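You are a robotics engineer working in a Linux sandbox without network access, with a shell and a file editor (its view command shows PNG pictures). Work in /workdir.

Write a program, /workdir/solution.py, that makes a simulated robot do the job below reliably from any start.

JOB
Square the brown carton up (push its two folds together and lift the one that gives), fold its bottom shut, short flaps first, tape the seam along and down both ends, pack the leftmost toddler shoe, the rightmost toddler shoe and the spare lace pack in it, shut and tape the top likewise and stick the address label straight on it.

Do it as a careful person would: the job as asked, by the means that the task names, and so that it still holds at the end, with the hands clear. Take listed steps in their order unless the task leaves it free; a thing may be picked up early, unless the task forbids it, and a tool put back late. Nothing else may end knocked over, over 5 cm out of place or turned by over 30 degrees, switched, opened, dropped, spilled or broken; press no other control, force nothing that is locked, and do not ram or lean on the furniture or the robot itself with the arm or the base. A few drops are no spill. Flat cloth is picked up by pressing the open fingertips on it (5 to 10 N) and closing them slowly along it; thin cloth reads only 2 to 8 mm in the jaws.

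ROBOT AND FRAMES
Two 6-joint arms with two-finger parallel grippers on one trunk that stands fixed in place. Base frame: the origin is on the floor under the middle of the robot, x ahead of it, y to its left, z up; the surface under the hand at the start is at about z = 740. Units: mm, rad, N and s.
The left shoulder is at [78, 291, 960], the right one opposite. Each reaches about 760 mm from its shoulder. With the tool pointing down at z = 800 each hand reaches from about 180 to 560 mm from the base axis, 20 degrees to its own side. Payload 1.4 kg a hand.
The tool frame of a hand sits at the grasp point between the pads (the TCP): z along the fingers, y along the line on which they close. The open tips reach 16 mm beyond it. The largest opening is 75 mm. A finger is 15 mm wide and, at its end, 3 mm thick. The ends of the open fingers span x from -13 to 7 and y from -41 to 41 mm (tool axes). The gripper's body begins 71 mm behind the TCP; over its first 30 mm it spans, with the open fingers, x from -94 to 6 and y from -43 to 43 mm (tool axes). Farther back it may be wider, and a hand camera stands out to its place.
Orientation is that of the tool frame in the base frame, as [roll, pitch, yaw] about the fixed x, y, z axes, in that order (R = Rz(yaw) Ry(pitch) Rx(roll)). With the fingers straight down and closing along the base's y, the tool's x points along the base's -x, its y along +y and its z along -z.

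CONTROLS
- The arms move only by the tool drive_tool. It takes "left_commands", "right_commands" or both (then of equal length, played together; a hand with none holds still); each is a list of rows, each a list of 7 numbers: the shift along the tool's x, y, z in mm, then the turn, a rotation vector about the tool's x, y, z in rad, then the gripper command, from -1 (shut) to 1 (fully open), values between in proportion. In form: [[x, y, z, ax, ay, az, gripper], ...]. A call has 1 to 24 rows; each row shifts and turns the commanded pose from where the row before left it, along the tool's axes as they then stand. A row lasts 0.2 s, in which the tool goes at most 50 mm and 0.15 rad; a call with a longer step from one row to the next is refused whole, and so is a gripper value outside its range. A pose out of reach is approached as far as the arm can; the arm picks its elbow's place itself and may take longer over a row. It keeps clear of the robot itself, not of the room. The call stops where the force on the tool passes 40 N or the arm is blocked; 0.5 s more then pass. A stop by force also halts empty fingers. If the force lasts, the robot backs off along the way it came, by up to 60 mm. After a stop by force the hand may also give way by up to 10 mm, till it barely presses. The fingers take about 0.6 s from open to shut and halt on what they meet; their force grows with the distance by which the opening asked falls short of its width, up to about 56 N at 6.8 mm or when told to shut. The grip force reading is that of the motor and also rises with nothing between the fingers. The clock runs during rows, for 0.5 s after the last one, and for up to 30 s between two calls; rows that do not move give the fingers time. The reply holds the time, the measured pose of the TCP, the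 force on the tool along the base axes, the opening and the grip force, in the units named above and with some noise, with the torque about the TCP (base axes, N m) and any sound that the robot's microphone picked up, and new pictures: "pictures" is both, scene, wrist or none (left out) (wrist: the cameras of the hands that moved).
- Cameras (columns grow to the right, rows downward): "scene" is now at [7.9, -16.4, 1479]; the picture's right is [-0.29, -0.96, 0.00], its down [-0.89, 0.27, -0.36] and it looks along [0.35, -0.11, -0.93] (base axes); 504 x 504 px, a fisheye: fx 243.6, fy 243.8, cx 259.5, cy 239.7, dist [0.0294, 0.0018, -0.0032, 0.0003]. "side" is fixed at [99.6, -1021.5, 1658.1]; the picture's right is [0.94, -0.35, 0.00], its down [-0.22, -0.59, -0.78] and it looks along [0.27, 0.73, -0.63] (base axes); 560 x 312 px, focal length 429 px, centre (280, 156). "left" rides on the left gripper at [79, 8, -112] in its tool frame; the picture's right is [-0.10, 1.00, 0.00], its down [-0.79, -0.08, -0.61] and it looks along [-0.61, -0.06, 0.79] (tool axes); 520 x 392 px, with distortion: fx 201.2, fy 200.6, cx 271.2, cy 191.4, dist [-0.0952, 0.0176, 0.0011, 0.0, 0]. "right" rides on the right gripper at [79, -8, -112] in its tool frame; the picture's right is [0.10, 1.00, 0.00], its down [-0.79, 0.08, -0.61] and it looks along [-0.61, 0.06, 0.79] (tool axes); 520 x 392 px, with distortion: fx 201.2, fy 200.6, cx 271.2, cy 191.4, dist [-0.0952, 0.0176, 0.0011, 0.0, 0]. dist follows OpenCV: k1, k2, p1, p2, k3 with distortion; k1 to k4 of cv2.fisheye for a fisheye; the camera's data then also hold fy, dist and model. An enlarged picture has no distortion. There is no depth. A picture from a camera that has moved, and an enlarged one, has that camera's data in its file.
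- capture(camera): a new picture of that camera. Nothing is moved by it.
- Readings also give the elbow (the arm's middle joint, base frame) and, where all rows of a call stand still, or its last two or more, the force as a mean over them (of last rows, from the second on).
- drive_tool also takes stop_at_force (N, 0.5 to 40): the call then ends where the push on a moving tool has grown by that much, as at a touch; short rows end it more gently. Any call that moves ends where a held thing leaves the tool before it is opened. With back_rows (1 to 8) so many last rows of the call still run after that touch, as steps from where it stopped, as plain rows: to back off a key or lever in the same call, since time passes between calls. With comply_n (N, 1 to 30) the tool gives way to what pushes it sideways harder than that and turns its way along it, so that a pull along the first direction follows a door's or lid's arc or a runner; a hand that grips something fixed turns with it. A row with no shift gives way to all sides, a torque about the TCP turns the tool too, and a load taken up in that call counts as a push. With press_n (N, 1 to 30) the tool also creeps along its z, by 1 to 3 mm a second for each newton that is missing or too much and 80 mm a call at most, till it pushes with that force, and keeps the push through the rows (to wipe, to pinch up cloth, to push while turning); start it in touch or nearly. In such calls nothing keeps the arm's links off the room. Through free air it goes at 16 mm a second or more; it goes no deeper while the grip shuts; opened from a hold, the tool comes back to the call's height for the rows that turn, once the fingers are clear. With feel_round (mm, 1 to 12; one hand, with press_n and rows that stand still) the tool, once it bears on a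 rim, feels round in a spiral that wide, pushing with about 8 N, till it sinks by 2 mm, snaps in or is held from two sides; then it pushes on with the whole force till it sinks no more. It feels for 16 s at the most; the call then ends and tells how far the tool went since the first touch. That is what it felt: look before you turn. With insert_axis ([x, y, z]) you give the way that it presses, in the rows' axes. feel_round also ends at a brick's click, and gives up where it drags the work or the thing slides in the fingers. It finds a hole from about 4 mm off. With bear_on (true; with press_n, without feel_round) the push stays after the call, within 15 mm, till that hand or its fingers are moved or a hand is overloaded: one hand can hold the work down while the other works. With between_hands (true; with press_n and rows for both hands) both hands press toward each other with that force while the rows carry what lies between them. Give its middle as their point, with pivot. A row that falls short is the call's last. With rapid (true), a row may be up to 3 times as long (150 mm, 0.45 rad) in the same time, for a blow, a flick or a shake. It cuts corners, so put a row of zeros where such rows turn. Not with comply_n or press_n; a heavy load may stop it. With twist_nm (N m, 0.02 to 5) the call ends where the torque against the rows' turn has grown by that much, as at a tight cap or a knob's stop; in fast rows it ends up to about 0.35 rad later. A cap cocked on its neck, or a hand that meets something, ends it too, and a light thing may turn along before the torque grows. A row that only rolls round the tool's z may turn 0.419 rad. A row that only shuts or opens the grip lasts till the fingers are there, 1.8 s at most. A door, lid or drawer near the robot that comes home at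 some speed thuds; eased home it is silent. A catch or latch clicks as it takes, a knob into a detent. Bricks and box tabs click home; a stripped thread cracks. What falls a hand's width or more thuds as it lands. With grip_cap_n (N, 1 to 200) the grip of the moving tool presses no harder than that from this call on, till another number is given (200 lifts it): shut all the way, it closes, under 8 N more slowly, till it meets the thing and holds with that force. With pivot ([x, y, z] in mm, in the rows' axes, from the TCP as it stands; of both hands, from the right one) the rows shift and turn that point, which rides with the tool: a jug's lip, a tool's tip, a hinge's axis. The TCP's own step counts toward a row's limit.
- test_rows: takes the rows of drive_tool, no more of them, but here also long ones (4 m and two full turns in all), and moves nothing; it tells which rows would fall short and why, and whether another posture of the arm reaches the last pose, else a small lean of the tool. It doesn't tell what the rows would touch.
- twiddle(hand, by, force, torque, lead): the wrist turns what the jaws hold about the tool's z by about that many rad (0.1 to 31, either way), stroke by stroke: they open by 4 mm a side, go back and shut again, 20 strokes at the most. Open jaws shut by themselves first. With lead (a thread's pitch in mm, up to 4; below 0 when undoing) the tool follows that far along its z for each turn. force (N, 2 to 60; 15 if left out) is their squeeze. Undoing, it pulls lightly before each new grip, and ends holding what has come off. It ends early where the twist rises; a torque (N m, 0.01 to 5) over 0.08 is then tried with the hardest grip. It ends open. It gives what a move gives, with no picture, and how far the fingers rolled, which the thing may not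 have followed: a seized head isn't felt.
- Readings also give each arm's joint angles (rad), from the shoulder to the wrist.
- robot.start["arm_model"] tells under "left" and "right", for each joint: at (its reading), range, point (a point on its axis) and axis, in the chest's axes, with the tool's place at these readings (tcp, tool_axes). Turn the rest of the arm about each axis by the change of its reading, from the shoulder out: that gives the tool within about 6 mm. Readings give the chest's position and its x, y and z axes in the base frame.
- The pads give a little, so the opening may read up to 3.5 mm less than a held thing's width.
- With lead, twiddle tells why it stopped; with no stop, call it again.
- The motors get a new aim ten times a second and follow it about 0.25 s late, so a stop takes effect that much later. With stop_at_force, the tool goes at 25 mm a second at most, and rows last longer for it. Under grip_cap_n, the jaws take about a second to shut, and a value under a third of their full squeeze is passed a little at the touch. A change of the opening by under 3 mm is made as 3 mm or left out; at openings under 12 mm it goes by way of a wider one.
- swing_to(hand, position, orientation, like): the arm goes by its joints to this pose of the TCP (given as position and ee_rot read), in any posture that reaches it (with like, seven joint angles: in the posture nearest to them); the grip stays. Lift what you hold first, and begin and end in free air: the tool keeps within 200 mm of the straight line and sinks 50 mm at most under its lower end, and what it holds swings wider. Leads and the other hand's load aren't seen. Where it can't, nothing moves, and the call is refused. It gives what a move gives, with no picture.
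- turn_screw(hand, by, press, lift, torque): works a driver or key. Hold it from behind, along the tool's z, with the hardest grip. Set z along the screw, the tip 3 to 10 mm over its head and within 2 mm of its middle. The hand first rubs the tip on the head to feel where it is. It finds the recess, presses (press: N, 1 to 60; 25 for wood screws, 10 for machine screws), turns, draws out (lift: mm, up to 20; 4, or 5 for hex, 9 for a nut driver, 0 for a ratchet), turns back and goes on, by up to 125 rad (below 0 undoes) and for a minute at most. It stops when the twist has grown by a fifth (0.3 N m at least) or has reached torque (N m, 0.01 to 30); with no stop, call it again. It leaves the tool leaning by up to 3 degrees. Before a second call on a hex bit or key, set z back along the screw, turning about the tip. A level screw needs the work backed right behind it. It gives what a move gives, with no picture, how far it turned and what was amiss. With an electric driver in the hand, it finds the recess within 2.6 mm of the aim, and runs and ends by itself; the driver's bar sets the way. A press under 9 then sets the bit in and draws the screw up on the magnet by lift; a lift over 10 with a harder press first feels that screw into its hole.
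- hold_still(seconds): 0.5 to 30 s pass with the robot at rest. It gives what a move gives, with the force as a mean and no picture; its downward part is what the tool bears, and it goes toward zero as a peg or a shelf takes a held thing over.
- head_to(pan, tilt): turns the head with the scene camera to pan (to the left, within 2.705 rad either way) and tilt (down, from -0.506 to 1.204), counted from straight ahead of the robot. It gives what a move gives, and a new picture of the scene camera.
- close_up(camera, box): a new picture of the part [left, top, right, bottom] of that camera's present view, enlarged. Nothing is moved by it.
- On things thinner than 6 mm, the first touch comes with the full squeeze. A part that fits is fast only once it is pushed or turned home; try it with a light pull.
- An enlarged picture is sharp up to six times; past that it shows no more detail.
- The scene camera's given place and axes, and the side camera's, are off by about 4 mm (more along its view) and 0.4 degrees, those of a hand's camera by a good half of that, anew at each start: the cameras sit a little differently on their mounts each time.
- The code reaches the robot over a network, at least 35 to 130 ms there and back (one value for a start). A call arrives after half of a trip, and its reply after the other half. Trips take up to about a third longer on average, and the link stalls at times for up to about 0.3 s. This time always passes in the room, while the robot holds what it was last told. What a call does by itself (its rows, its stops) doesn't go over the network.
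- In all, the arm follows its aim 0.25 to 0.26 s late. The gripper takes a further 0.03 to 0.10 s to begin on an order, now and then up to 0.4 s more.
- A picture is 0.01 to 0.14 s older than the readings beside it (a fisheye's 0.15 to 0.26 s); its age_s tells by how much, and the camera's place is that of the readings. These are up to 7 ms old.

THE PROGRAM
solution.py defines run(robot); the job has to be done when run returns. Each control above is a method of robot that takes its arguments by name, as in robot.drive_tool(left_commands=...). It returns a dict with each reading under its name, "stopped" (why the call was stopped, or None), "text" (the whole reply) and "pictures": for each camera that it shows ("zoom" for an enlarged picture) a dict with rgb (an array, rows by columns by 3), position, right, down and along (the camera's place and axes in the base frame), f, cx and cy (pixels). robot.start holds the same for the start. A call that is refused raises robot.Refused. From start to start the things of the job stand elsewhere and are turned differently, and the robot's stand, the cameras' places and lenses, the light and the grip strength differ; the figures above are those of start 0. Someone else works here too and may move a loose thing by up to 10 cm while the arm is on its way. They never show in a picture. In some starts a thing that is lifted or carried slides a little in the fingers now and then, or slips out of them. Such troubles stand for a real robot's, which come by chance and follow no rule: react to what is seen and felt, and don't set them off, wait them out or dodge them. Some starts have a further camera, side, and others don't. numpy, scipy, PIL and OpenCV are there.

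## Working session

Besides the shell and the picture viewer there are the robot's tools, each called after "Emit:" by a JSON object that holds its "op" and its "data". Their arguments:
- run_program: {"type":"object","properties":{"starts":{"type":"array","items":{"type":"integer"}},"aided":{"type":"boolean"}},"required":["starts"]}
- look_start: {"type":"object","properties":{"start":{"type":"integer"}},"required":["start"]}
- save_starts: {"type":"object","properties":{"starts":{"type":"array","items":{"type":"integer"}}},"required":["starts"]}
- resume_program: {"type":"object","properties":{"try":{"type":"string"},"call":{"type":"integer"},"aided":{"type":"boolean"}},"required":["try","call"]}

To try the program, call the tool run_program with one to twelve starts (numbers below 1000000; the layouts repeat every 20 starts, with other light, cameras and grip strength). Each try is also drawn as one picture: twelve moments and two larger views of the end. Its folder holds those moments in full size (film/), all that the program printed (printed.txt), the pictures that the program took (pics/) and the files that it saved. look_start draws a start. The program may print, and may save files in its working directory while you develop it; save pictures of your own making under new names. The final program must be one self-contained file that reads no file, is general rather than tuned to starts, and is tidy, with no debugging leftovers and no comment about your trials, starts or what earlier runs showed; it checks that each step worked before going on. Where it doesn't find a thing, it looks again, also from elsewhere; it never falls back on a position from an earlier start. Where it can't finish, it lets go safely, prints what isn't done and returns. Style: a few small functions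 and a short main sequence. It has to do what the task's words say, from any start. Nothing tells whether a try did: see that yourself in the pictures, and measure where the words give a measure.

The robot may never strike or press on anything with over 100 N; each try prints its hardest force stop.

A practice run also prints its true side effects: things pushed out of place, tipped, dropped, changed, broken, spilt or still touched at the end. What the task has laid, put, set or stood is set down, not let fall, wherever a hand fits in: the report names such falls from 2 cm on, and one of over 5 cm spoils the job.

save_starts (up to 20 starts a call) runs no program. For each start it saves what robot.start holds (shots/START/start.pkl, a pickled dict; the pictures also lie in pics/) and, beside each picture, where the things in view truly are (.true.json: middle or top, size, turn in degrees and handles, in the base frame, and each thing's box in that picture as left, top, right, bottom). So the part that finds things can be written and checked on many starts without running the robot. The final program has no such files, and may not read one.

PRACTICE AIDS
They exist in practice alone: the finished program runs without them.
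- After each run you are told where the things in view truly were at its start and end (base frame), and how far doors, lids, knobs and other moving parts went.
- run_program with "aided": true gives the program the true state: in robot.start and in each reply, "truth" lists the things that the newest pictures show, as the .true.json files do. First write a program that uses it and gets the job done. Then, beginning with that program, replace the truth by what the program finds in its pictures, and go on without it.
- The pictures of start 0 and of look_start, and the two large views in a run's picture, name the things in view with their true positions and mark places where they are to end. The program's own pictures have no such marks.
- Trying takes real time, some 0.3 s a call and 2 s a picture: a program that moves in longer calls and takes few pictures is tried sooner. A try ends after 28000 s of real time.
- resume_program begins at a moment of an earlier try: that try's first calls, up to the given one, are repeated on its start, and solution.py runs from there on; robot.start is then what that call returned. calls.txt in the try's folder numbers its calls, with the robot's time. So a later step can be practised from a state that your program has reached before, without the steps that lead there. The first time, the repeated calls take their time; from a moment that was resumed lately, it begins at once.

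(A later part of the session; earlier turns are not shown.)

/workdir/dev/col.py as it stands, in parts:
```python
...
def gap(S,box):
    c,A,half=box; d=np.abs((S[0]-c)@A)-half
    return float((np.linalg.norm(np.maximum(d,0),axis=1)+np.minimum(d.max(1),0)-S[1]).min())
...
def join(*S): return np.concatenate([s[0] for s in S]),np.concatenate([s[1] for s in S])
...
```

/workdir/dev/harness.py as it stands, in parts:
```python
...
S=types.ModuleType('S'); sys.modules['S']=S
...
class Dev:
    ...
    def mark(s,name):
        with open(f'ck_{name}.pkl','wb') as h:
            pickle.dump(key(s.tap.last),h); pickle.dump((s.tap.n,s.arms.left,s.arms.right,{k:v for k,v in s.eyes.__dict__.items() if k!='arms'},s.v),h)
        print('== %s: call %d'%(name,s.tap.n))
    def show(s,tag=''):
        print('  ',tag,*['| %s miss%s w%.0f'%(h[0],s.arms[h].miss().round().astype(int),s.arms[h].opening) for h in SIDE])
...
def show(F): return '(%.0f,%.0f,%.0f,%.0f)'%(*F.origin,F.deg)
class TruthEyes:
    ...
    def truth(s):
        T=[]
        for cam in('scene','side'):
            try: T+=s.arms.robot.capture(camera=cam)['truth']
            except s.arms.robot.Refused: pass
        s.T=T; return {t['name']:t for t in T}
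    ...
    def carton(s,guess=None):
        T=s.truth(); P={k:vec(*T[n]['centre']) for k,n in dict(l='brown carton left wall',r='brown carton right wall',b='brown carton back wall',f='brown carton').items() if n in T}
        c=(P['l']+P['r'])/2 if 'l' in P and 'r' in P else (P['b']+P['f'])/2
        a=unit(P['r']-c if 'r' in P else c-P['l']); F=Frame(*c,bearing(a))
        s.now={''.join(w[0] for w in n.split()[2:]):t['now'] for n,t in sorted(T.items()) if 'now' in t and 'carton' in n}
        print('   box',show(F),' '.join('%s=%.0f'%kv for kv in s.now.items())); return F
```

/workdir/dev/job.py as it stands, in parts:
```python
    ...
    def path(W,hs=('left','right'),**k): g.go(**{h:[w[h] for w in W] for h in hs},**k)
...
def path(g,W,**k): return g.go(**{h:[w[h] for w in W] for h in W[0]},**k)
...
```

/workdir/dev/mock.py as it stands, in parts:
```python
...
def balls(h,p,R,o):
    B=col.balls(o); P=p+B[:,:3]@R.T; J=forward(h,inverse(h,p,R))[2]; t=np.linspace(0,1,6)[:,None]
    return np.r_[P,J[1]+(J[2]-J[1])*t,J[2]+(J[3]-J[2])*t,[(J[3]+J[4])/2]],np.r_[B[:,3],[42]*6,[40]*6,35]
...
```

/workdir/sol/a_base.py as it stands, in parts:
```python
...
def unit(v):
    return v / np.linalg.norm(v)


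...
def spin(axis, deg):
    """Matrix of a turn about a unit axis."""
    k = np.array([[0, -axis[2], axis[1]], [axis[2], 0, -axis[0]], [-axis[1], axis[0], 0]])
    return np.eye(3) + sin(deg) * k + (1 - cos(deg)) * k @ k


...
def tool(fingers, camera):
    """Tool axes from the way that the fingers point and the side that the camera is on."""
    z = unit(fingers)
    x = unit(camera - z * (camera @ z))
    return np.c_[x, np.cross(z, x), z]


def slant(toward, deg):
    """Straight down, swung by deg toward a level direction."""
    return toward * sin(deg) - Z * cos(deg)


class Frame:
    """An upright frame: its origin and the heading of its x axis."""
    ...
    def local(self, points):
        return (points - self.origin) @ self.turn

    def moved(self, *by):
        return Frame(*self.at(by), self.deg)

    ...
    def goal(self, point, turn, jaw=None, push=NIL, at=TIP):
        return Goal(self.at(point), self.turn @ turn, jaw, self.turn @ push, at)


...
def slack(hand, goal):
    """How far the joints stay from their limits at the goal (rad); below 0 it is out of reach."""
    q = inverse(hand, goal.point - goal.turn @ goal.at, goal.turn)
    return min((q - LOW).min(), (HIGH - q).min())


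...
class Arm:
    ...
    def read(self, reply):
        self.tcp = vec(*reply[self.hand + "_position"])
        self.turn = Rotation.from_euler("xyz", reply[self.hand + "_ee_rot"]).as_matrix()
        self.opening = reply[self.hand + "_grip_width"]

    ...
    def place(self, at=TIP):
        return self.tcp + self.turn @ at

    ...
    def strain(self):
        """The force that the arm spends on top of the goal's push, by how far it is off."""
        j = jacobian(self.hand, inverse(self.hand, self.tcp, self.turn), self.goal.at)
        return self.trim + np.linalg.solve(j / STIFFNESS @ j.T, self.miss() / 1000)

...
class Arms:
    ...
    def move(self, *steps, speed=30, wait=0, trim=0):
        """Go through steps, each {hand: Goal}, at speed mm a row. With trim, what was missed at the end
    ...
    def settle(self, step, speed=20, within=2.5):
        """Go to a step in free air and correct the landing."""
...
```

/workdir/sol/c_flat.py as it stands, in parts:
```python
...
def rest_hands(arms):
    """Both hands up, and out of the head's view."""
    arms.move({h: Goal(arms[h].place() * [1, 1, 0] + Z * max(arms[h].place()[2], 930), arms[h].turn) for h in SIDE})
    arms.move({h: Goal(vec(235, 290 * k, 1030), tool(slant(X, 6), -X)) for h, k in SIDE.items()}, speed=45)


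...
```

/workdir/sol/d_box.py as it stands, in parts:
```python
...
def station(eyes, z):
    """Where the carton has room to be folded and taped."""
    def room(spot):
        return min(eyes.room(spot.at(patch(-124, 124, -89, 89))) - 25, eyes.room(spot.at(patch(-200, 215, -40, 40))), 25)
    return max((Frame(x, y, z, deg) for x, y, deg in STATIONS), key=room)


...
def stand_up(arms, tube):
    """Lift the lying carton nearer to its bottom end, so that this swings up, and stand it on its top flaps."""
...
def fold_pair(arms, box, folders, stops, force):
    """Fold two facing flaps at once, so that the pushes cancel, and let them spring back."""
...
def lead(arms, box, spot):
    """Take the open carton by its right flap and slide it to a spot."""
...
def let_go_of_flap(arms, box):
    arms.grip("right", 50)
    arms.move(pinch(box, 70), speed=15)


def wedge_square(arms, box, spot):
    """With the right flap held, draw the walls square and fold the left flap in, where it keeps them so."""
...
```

```bash
cd /workdir; python - <<'E'
s=open('dev/harness.py').read()
s=s.replace("""        c=(P['l']+P['r'])/2 if""","""        if not(('l' in P and 'r' in P) or ('b' in P and 'f' in P and len(P)>2)): print('   box hidden',list(P)); return guess
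        c=(P['l']+P['r'])/2 if""")
s=s.replace("' '.join('%s=%.0f'%kv for kv in s.now.items())","' '.join('%s=%.0f'%kv for kv in s.now.items() if abs(kv[1])>1.5 and kv[0] not in('bw','rw'))")
open('dev/harness.py','w').write(s)
E
cat > solution.py <<'E'
import sys; sys.path.insert(0,'/workdir/dev')
from harness import *
def run(robot):
    d=Dev(robot); arms,eyes=d.arms,d.eyes
    def spy(tag):
        if tag in('up','wedge',60,120,158,90): d.show(tag); eyes.carton()
    S.spy=spy
    try:
        spot=station(eyes,ON_FLAPS); stand_up(arms,eyes.carton()); rest_hands(arms); box=eyes.carton(); d.mark('stand')
        if box.origin[2]<870: return
        lead(arms,box,spot); box=eyes.carton(); wedge_square(arms,box,spot); let_go_of_flap(arms,spot); box=eyes.carton(); d.mark('wedge')
        fold_pair(arms,box,short_folders,[0,30,60,85,105,120,140,152,158],lambda a:2+a/40); box=eyes.carton(); d.mark('shorts')
        fold_pair(arms,box,long_folders,[0,15,35,55,75,90],lambda a:6.5); box=eyes.carton(); d.mark('longs')
    except Trouble as e: print('TROUBLE',e)
E
```

```text
(no output)
```

Emit:
{"op": "resume_program", "data": {"try": "052_start8", "call": 47, "aided": true}}

```text
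start 8: the program ran to its end; ended at 130 s after 17 calls; force stops 0; side effects: none; picture: runs/055_start8/film.png
truly, at the start (base frame, mm): toddler shoe middle [606.0, -82.0, 771.0], turned -146.0 degrees; brown carton inside top [330.0, -186.0, 828.0], turned -149.0 degrees; toddler shoe middle [529.0, -128.0, 771.0], turned -152.0 degrees; spare lace pack middle [454.0, -3.0, 754.0], turned -85.0 degrees; address label middle [647.0, -244.0, 815.0], turned -149.0 degrees; brown carton back wall middle [208.0, -313.0, 752.0], turned to 178.0 degrees (shut 90.0, open 0.0); brown carton left wall middle [383.0, -206.0, 749.0], turned to 2.0 degrees (shut 90.0, open 0.0); brown carton front top flap middle [402.0, -304.0, 742.0], turned to 0.0 degrees (shut 90.0, open 0.0); brown carton front bottom flap middle [304.0, -144.0, 742.0], turned to 0.0 degrees (shut 90.0, open 0.0); brown carton back top flap middle [257.0, -393.0, 752.0], turned to 0.0 degrees (shut 90.0, open 0.0); brown carton back bottom flap middle [160.0, -233.0, 752.0], turned to 0.0 degrees (shut 90.0, open 0.0); brown carton left top flap middle [430.0, -283.0, 749.0], turned to 0.0 degrees (shut 90.0, open 0.0); brown carton left bottom flap middle [337.0, -129.0, 749.0], turned to 0.0 degrees (shut 90.0, open 0.0); label feeder middle [660.0, -266.0, 777.0], turned -149.0 degrees; carton leaflet middle [504.0, -634.0, 873.0], turned -149.0 degrees; red tape gun middle [59.0, -609.0, 769.0], turned 31.0 degrees
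truly, at the end (base frame, mm): brown carton middle [308.0, -327.0, 742.0], turned -91.0 degrees; toddler shoe middle [606.0, -82.0, 771.0], turned -146.0 degrees; toddler shoe middle [529.0, -128.0, 771.0], turned -152.0 degrees; spare lace pack middle [454.0, -3.0, 754.0], turned -85.0 degrees; address label middle [647.0, -244.0, 815.0], turned -149.0 degrees; brown carton back bottom flap middle [214.0, -362.0, 911.0], turned to 0.2 degrees (shut 90.0, open 0.0); brown carton back wall middle [308.0, -364.0, 912.0], turned to 102.4 degrees (shut 90.0, open 0.0); brown carton left bottom flap middle [220.0, -223.0, 827.0], turned to 0.2 degrees (shut 90.0, open 0.0); brown carton back top flap middle [402.0, -365.0, 911.0], turned to 0.9 degrees (shut 90.0, open 0.0); brown carton left wall middle [310.0, -224.0, 827.0], turned to 77.6 degrees (shut 90.0, open 0.0); brown carton right bottom flap middle [217.0, -466.0, 826.0], turned to -0.0 degrees (shut 90.0, open 0.0); brown carton left top flap middle [400.0, -225.0, 827.0], turned to 0.5 degrees (shut 90.0, open 0.0); brown carton right wall middle [306.0, -467.0, 826.0], turned to 77.6 degrees (shut 90.0, open 0.0); brown carton front bottom flap middle [215.0, -326.0, 742.0], turned to 0.8 degrees (shut 90.0, open 0.0); brown carton right top flap middle [396.0, -469.0, 826.0], turned to -0.1 degrees (shut 90.0, open 0.0); brown carton front top flap middle [402.0, -329.0, 742.0], turned to 0.4 degrees (shut 90.0, open 0.0)
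truly, parts that move: brown carton back wall turns from 90 (shut) to 0 (open) degrees: 178 at the start, 91.9 to 178 on the way, 102.4 at the end; brown carton left wall turns from 90 (shut) to 0 (open) degrees: 2 at the start, 2 to 88.2 on the way, 77.6 at the end; brown carton front top flap turns from 90 (shut) to 0 (open) degrees: 0 at the start, 0 to 0.5 on the way, 0.4 at the end; brown carton front bottom flap turns from 90 (shut) to 0 (open) degrees: 0 at the start, 0 to 1 on the way, 0.8 at the end; brown carton back top flap turns from 90 (shut) to 0 (open) degrees: 0 at the start, 0 to 0.9 on the way, 0.9 at the end; brown carton back bottom flap turns from 90 (shut) to 0 (open) degrees: 0 at the start, 0 to 0.2 on the way, 0.2 at the end; brown carton left top flap turns from 90 (shut) to 0 (open) degrees: 0 at the start, 0 to 0.5 on the way, 0.5 at the end; brown carton left bottom flap turns from 90 (shut) to 0 (open) degrees: 0 at the start, 0 to 0.2 on the way, 0.2 at the end
resumed runs/052_start8/ck_square.pkl
   box (307,-315,826,-90) lw=78
   up | l miss[  4  18 -23] w0 | r miss[  3 -20  -8] w0
   box (308,-346,826,-91) lw=78
   box (308,-346,826,-91) lw=78
== stand: call 64
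```

```bash
cd /workdir; cat > solution.py <<'E'
import sys; sys.path.insert(0,'/workdir/dev')
from harness import *
def run(robot):
    d=Dev(robot); arms,eyes=d.arms,d.eyes
    flat=Frame(311,-321,740,-89)
    g=lambda up,F:{'left':flat.goal(vec(-170,0,8+up),tool(slant(X,25),-X),0,-F*Z)}
    arms.move(g(60,0),speed=45); arms.move(g(0,0),g(0,18),speed=8)
    p=flat.at(vec(60,20,11)); h='right'
    A=[('roll%d'%a,tool(slant(Y,a),-X),X) for a in(0,20,30,40,52)]+[('pitch%d'%a,tool(slant(X,a),-X),Y) for a in(-20,25)]+[('pitchY%d'%a,tool(slant(Y,a),-Y),X) for a in(30,40,50)]
    for name,R,e in A:
        G=lambda up,N,D:{h:Goal(p+up*Z,R,0,D*e-N*Z)}
        arms.move(G(40,0,0)); arms.move(G(0,0,0),G(0,6,0),speed=8,wait=1); out=[]
        for k in(1,-1,1):
            a=arms[h].place(); arms.move(G(0,6,6*k),speed=4,wait=2); F=arms[h].goal.push+arms[h].strain(); out+=['%.2f (%.1fN, %dmm)'%(F@e/-F[2],-F[2],(arms[h].place()-a)@e)]
        print(name,*out); arms.move(G(0,0,0),G(40,0,0),speed=15)
E
```

```text
(no output)
```

Emit:
{"op": "resume_program", "data": {"try": "052_start8", "call": 29}}

```text
start 8: the program crashed; ended at 195 s after 48 calls; force stops 0; side effects: shoe carton back is still touched; shoe carton left is still touched; picture: runs/056_start8/film.png
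truly, at the start (base frame, mm): toddler shoe middle [606.0, -82.0, 771.0], turned -146.0 degrees; brown carton inside top [330.0, -186.0, 828.0], turned -149.0 degrees; toddler shoe middle [529.0, -128.0, 771.0], turned -152.0 degrees; spare lace pack middle [454.0, -3.0, 754.0], turned -85.0 degrees; address label middle [647.0, -244.0, 815.0], turned -149.0 degrees; brown carton back wall middle [208.0, -313.0, 752.0], turned to 178.0 degrees (shut 90.0, open 0.0); brown carton left wall middle [383.0, -206.0, 749.0], turned to 2.0 degrees (shut 90.0, open 0.0); brown carton front top flap middle [402.0, -304.0, 742.0], turned to 0.0 degrees (shut 90.0, open 0.0); brown carton front bottom flap middle [304.0, -144.0, 742.0], turned to 0.0 degrees (shut 90.0, open 0.0); brown carton back top flap middle [257.0, -393.0, 752.0], turned to 0.0 degrees (shut 90.0, open 0.0); brown carton back bottom flap middle [160.0, -233.0, 752.0], turned to 0.0 degrees (shut 90.0, open 0.0); brown carton left top flap middle [430.0, -283.0, 749.0], turned to 0.0 degrees (shut 90.0, open 0.0); brown carton left bottom flap middle [337.0, -129.0, 749.0], turned to 0.0 degrees (shut 90.0, open 0.0); label feeder middle [660.0, -266.0, 777.0], turned -149.0 degrees; carton leaflet middle [504.0, -634.0, 873.0], turned -149.0 degrees; red tape gun middle [59.0, -609.0, 769.0], turned 31.0 degrees
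truly, at the end (base frame, mm): brown carton middle [315.0, -238.0, 742.0], turned -87.0 degrees; toddler shoe middle [606.0, -82.0, 771.0], turned -146.0 degrees; brown carton inside top [271.0, -240.0, 828.0], turned -87.0 degrees; toddler shoe middle [529.0, -128.0, 771.0], turned -152.0 degrees; spare lace pack middle [454.0, -3.0, 754.0], turned -85.0 degrees; address label middle [647.0, -244.0, 815.0], turned -149.0 degrees; brown carton back wall middle [323.0, -408.0, 752.0], turned to 178.0 degrees (shut 90.0, open 0.0); brown carton left wall middle [314.0, -203.0, 748.0], turned to 2.0 degrees (shut 90.0, open 0.0); brown carton back top flap middle [417.0, -404.0, 751.0], turned to 0.4 degrees (shut 90.0, open 0.0); brown carton back bottom flap middle [229.0, -412.0, 752.0], turned to 0.0 degrees (shut 90.0, open 0.0); brown carton left top flap middle [404.0, -199.0, 748.0], turned to 0.0 degrees (shut 90.0, open 0.0); brown carton left bottom flap middle [224.0, -207.0, 748.0], turned to 0.1 degrees (shut 90.0, open 0.0); brown carton front top flap middle [409.0, -234.0, 742.0], turned to 0.0 degrees (shut 90.0, open 0.0); brown carton front bottom flap middle [222.0, -243.0, 742.0], turned to 0.0 degrees (shut 90.0, open 0.0); carton leaflet middle [504.0, -634.0, 873.0], turned -149.0 degrees; red tape gun middle [59.0, -609.0, 769.0], turned 31.0 degrees
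truly, parts that move: brown carton back wall turns from 90 (shut) to 0 (open) degrees: 178 at the start, 178 to 178 on the way, 178 at the end; brown carton left wall turns from 90 (shut) to 0 (open) degrees: 2 at the start, 2 to 2.1 on the way, 2 at the end; brown carton front top flap turns from 90 (shut) to 0 (open) degrees: 0 at the start, 0 to 0 on the way, 0 at the end; brown carton front bottom flap turns from 90 (shut) to 0 (open) degrees: 0 at the start, 0 to 0 on the way, 0 at the end; brown carton back top flap turns from 90 (shut) to 0 (open) degrees: 0 at the start, 0 to 0.5 on the way, 0.4 at the end; brown carton back bottom flap turns from 90 (shut) to 0 (open) degrees: 0 at the start, 0 to 0 on the way, 0 at the end; brown carton left top flap turns from 90 (shut) to 0 (open) degrees: 0 at the start, 0 to 0 on the way, 0 at the end; brown carton left bottom flap turns from 90 (shut) to 0 (open) degrees: 0 at the start, 0 to 0.4 on the way, 0.1 at the end
resumed runs/052_start8/ck_laid.pkl
roll0 0.54 (9.0N, 12mm) -0.55 (8.8N, -21mm) 0.46 (9.1N, 27mm)
roll20 0.55 (6.4N, 19mm) -0.34 (4.2N, -50mm) 0.55 (6.2N, 50mm)
roll30 0.57 (5.7N, 19mm) -0.38 (3.6N, -46mm) 0.51 (5.4N, 49mm)
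roll40 0.50 (5.1N, 19mm) -0.37 (3.9N, -44mm) 0.58 (4.9N, 42mm)
roll52 0.30 (4.6N, 21mm) -0.12 (3.0N, -50mm) 0.29 (4.4N, 50mm)
pitch-20 0.49 (6.1N, 11mm) -0.61 (6.5N, -22mm) 0.46 (6.2N, 23mm)
   ! 77 right hand out of reach, approached as far as the arm can: row 10 (row 10: the arm would meet the robot's body; short by 6.0 mm and 0.017 rad)
Traceback (most recent call last):
  File "solution.py", line 12, in run
    arms.move(G(40,0,0)); arms.move(G(0,0,0),G(0,6,0),speed=8,wait=1); out=[]
                          ~~~~~~~~~^^^^^^^^^^^^^^^^^^^^^^^^^^^^^^^^^^
  File "/workdir/sol/a_base.py", line 284, in move
    self.drive(rows)
    ~~~~~~~~~~^^^^^^
  File "/workdir/sol/a_base.py", line 260, in drive
    raise Trouble(reply["stopped"] or "an arm fell short")
S.Trouble: an arm fell short
```

```bash
cd /workdir
cat > /tmp/p.py <<'E'
import sys; sys.path.insert(0,'/workdir/dev')
from mock import *
def ev(h,F,tilt,lean,cam):
    k=SIDE[h]; g=F.goal(vec(-k*125.5,0,0),spin(X,lean)@tool(slant(k*X,tilt),-Y)@spin(Z,cam),0,NIL,16*Z); s=100*slack(h,g)
    if s<-30: return s
    Sp=balls(h,g.point-g.turn@g.at,g.turn,0); H=(Sp[0][:-13],Sp[1][:-13])
    return min(s,col.gap(H,col.PLATE),(H[0][:,2]-H[1]).min()-745,(-k*F.local(H[0][10:])[:,0]-H[1][10:]).min()-123.5+5,40)
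for deg in(-90,-105):
  for y in(-320,-270,-220,-150):
    for x in(280,320):
      out=[]
      for z in(788,860,945):
        for tilt in(55,65):
            b=max((round(ev('right',Frame(x,y,z,deg),tilt,l,c)),-abs(c),l,c) for l in range(0,91,15) for c in range(-90,91,30)); out+=['%3d(%2d,%3d)'%(b[0],b[2],b[3])]
        out+=['|']
      print(deg,y,x,*out)
E
python /tmp/p.py
```

```text
-90 -320 280  15(30,  0) -11(30, 60) |   1(30, 90) -20(30, 90) | -23(30, 90) -40(30, 90) |
-90 -320 320  14(45,  0) -15(15, 90) |   0(45, 90) -25(60,-90) | -23(45, 90) -45(30, 90) |
-90 -270 280  32(30,  0)   7(30,  0) |  19(30, 90)  -2(30, 90) |  -8(45, 90) -24(30, 90) |
-90 -270 320  33(45, 30)   4(30,  0) |  20(45, 90)  -5(30, 90) |  -5(45, 90) -27(30, 90) |
-90 -220 280  27( 0, 30)  22(15,  0) |  37(45, 90)  16(30, 90) |   8(45, 90) -10(30, 90) |
-90 -220 320  33(15, 30)  25(30, 30) |  37(60, 90)  14(30, 90) |  15(45, 90) -10(30, 90) |
-90 -150 280  27( 0, 30)  28( 0,-30) |  37(45, 90)  40(45, 90) |  37(45, 90)  14(45, 90) |
-90 -150 320  33(15, 30)  37(15,  0) |  37(45, 90)  40(30, 90) |  37(45, 90)  20(45, 90) |
-105 -320 280  33(45, 30)  11(30, 30) |  21(45, 90)   1(30, 90) |  -6(45, 90) -22(30, 90) |
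-105 -320 320  33(45, 30)  11(30,  0) |  28(45, 90)   2(30, 90) |   1(45, 90) -21(30, 90) |
-105 -270 280  22( 0,  0)  29(30,  0) |  35(30, 60)  18(30, 90) |   7(45, 90)  -8(30, 90) |
-105 -270 320  28( 0,  0)  29(30,  0) |  37(60, 90)  21(30, 90) |  18(45, 90)  -5(30, 90) |
-105 -220 280  18( 0, 90)   9(15,-30) |  35( 0, 60)  27(15, 30) |  21(45, 90)   6(30, 90) |
-105 -220 320  27( 0, 30)  17(15,-30) |  37(30, 90)  40(30, 90) |  37(45, 90)  13(45, 90) |
-105 -150 280  13( 0, 30)   9( 0,-60) |  35( 0, 60)  37( 0, 30) |  37(45, 90)  30(45, 90) |
-105 -150 320  27( 0, 30)  14( 0,-60) |  37(30, 90)  40(15, 90) |  37(45, 90)  40(30, 90) |
```

```bash
cd /workdir; cat > solution.py <<'E'
import sys; sys.path.insert(0,'/workdir/dev')
from harness import *
def pivot(axis, push=0, gap=0):
    lean = spin(X, np.interp(axis.origin[2], [790, 900], [10, 35]))
    return {hand: axis.goal(vec(-k * (125.5 + gap), 0, 0), lean @ tool(slant(k * X, 56), -Y), 0,
                            vec(k*push, 0, 0.55*(push>0)), 16 * Z) for hand, k in SIDE.items()}
S.pivot=pivot
def run(robot):
    d=Dev(robot); arms,eyes=d.arms,d.eyes
    tube=eyes.carton()
    def rel(tag):
        T=eyes.truth(); o=[]
        for h in SIDE:
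            w=T.get('brown carton %s wall'%h)
            if not w: continue
            c=vec(*w['centre']); u=vec(*w['axis']); u*=np.sign(u[0]-u[2]); v=c-w['pivot']; v=unit(v-u*(v@u)); v*=np.sign(np.cross(u,v)@-Y)
            o+=[h[0],((arms[h].place(16*Z)-c)@np.c_[u,v,np.cross(u,v)]).round(),'F',(arms[h].goal.push+arms[h].strain()).round(1)]; last=(round(w['now']),round(np.degrees(np.arctan2(-u[2],u[0]))))
        print(tag,*o,'theta,turn',last)
    axis = Frame(*tube.at([-7, -35, 0])[:2], TABLE + 48, tube.deg)
    arms.move(pivot(Frame(*axis.origin[:2], 945, axis.deg), gap=40), speed=45)
    arms.settle(pivot(axis, gap=22)); rel('gap')
    for F in(0,2,5): arms.move(pivot(axis,F),speed=6,wait=1); rel(F)
    for up in (8,16,30,50,80,110,135):
        arms.move(pivot(axis.moved(-up*.6,15*up/135,up),5),speed=6); rel(up)
        if up in(8,50): d.tap.capture(camera='left'); d.tap.capture(camera='right')
E
```

```text
(no output)
```

Emit:
{"op": "resume_program", "data": {"try": "052_start8", "call": 47, "aided": true}}

```text
start 8: the program crashed; ended at 107 s after 4 calls; force stops 0; side effects: none; picture: runs/057_start8/film.png
truly, at the start (base frame, mm): toddler shoe middle [606.0, -82.0, 771.0], turned -146.0 degrees; brown carton inside top [330.0, -186.0, 828.0], turned -149.0 degrees; toddler shoe middle [529.0, -128.0, 771.0], turned -152.0 degrees; spare lace pack middle [454.0, -3.0, 754.0], turned -85.0 degrees; address label middle [647.0, -244.0, 815.0], turned -149.0 degrees; brown carton back wall middle [208.0, -313.0, 752.0], turned to 178.0 degrees (shut 90.0, open 0.0); brown carton left wall middle [383.0, -206.0, 749.0], turned to 2.0 degrees (shut 90.0, open 0.0); brown carton front top flap middle [402.0, -304.0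, 742.0], turned to 0.0 degrees (shut 90.0, open 0.0); brown carton front bottom flap middle [304.0, -144.0, 742.0], turned to 0.0 degrees (shut 90.0, open 0.0); brown carton back top flap middle [257.0, -393.0, 752.0], turned to 0.0 degrees (shut 90.0, open 0.0); brown carton back bottom flap middle [160.0, -233.0, 752.0], turned to 0.0 degrees (shut 90.0, open 0.0); brown carton left top flap middle [430.0, -283.0, 749.0], turned to 0.0 degrees (shut 90.0, open 0.0); brown carton left bottom flap middle [337.0, -129.0, 749.0], turned to 0.0 degrees (shut 90.0, open 0.0); label feeder middle [660.0, -266.0, 777.0], turned -149.0 degrees; carton leaflet middle [504.0, -634.0, 873.0], turned -149.0 degrees; red tape gun middle [59.0, -609.0, 769.0], turned 31.0 degrees
truly, at the end (base frame, mm): brown carton middle [307.0, -297.0, 742.0], turned -91.0 degrees; toddler shoe middle [606.0, -82.0, 771.0], turned -146.0 degrees; toddler shoe middle [529.0, -128.0, 771.0], turned -152.0 degrees; spare lace pack middle [454.0, -3.0, 754.0], turned -85.0 degrees; address label middle [647.0, -244.0, 815.0], turned -149.0 degrees; brown carton right wall middle [306.0, -437.0, 826.0], turned to 77.6 degrees (shut 90.0, open 0.0); brown carton left wall middle [308.0, -193.0, 827.0], turned to 77.6 degrees (shut 90.0, open 0.0); brown carton left bottom flap middle [218.0, -193.0, 827.0], turned to 0.2 degrees (shut 90.0, open 0.0); brown carton right bottom flap middle [216.0, -436.0, 826.0], turned to -0.0 degrees (shut 90.0, open 0.0); brown carton right top flap middle [396.0, -438.0, 826.0], turned to -0.1 degrees (shut 90.0, open 0.0); brown carton left top flap middle [398.0, -195.0, 827.0], turned to 0.5 degrees (shut 90.0, open 0.0); brown carton back wall middle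 [307.0, -333.0, 912.0], turned to 102.4 degrees (shut 90.0, open 0.0); brown carton back bottom flap middle [213.0, -333.0, 911.0], turned to 0.1 degrees (shut 90.0, open 0.0); brown carton front bottom flap middle [213.0, -296.0, 743.0], turned to 1.0 degrees (shut 90.0, open 0.0); brown carton back top flap middle [401.0, -334.0, 911.0], turned to 0.8 degrees (shut 90.0, open 0.0); brown carton front top flap middle [401.0, -298.0, 742.0], turned to 0.5 degrees (shut 90.0, open 0.0)
truly, parts that move: brown carton back wall turns from 90 (shut) to 0 (open) degrees: 178 at the start, 102.4 to 178 on the way, 102.4 at the end; brown carton left wall turns from 90 (shut) to 0 (open) degrees: 2 at the start, 2 to 77.6 on the way, 77.6 at the end; brown carton front top flap turns from 90 (shut) to 0 (open) degrees: 0 at the start, 0 to 0.5 on the way, 0.5 at the end; brown carton front bottom flap turns from 90 (shut) to 0 (open) degrees: 0 at the start, 0 to 1 on the way, 1 at the end; brown carton back top flap turns from 90 (shut) to 0 (open) degrees: 0 at the start, 0 to 0.8 on the way, 0.8 at the end; brown carton back bottom flap turns from 90 (shut) to 0 (open) degrees: 0 at the start, 0 to 0.1 on the way, 0.1 at the end; brown carton left top flap turns from 90 (shut) to 0 (open) degrees: 0 at the start, 0 to 0.5 on the way, 0.5 at the end; brown carton left bottom flap turns from 90 (shut) to 0 (open) degrees: 0 at the start, 0 to 0.2 on the way, 0.2 at the end
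resumed runs/052_start8/ck_square.pkl
   box (307,-315,826,-90) lw=78
   ! 51 left hand out of reach, approached as far as the arm can: row 8 (row 8: the arm would meet the robot's body; short by 14.0 mm and 0.035 rad)
Traceback (most recent call last):
  File "solution.py", line 21, in run
    arms.settle(pivot(axis, gap=22)); rel('gap')
    ~~~~~~~~~~~^^^^^^^^^^^^^^^^^^^^^
  File "/workdir/sol/a_base.py", line 293, in settle
    self.move(step, speed=speed, trim=4)
    ~~~~~~~~~^^^^^^^^^^^^^^^^^^^^^^^^^^^
  File "/workdir/sol/a_base.py", line 284, in move
    self.drive(rows)
    ~~~~~~~~~~^^^^^^
  File "/workdir/sol/a_base.py", line 260, in drive
    raise Trouble(reply["stopped"] or "an arm fell short")
S.Trouble: an arm fell short
```

```bash
cd /workdir; ls; wc -l sol/*.py dev/*.py tools/*.py
```

```text
dev
looks
pics
runs
shots
sol
solution.py
start0
tools
v
  306 sol/a_base.py
   98 sol/c_flat.py
  139 sol/d_box.py
  120 sol/e_tape.py
   34 dev/cam.py
   33 dev/col.py
    9 dev/d0.py
   11 dev/exp043.py
   22 dev/fitcol.py
   50 dev/gun.py
   86 dev/harness.py
  204 dev/job.py
   47 dev/kin.py
   60 dev/mock.py
   20 dev/plan2.py
   16 dev/plan3.py
   20 dev/plan4.py
   22 dev/plan5.py
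   35 dev/plan_flaps.py
   27 dev/plan_tape.py
  122 dev/rig.py
   23 dev/styles.py
   31 tools/dry.py
   30 tools/handerr.py
   16 tools/layouts.py
   23 tools/maps.py
   16 tools/mont.py
   18 tools/pv.py
   19 tools/t_box.py
    9 tools/t_flat.py
   10 tools/t_spot.py
 1676 total
```

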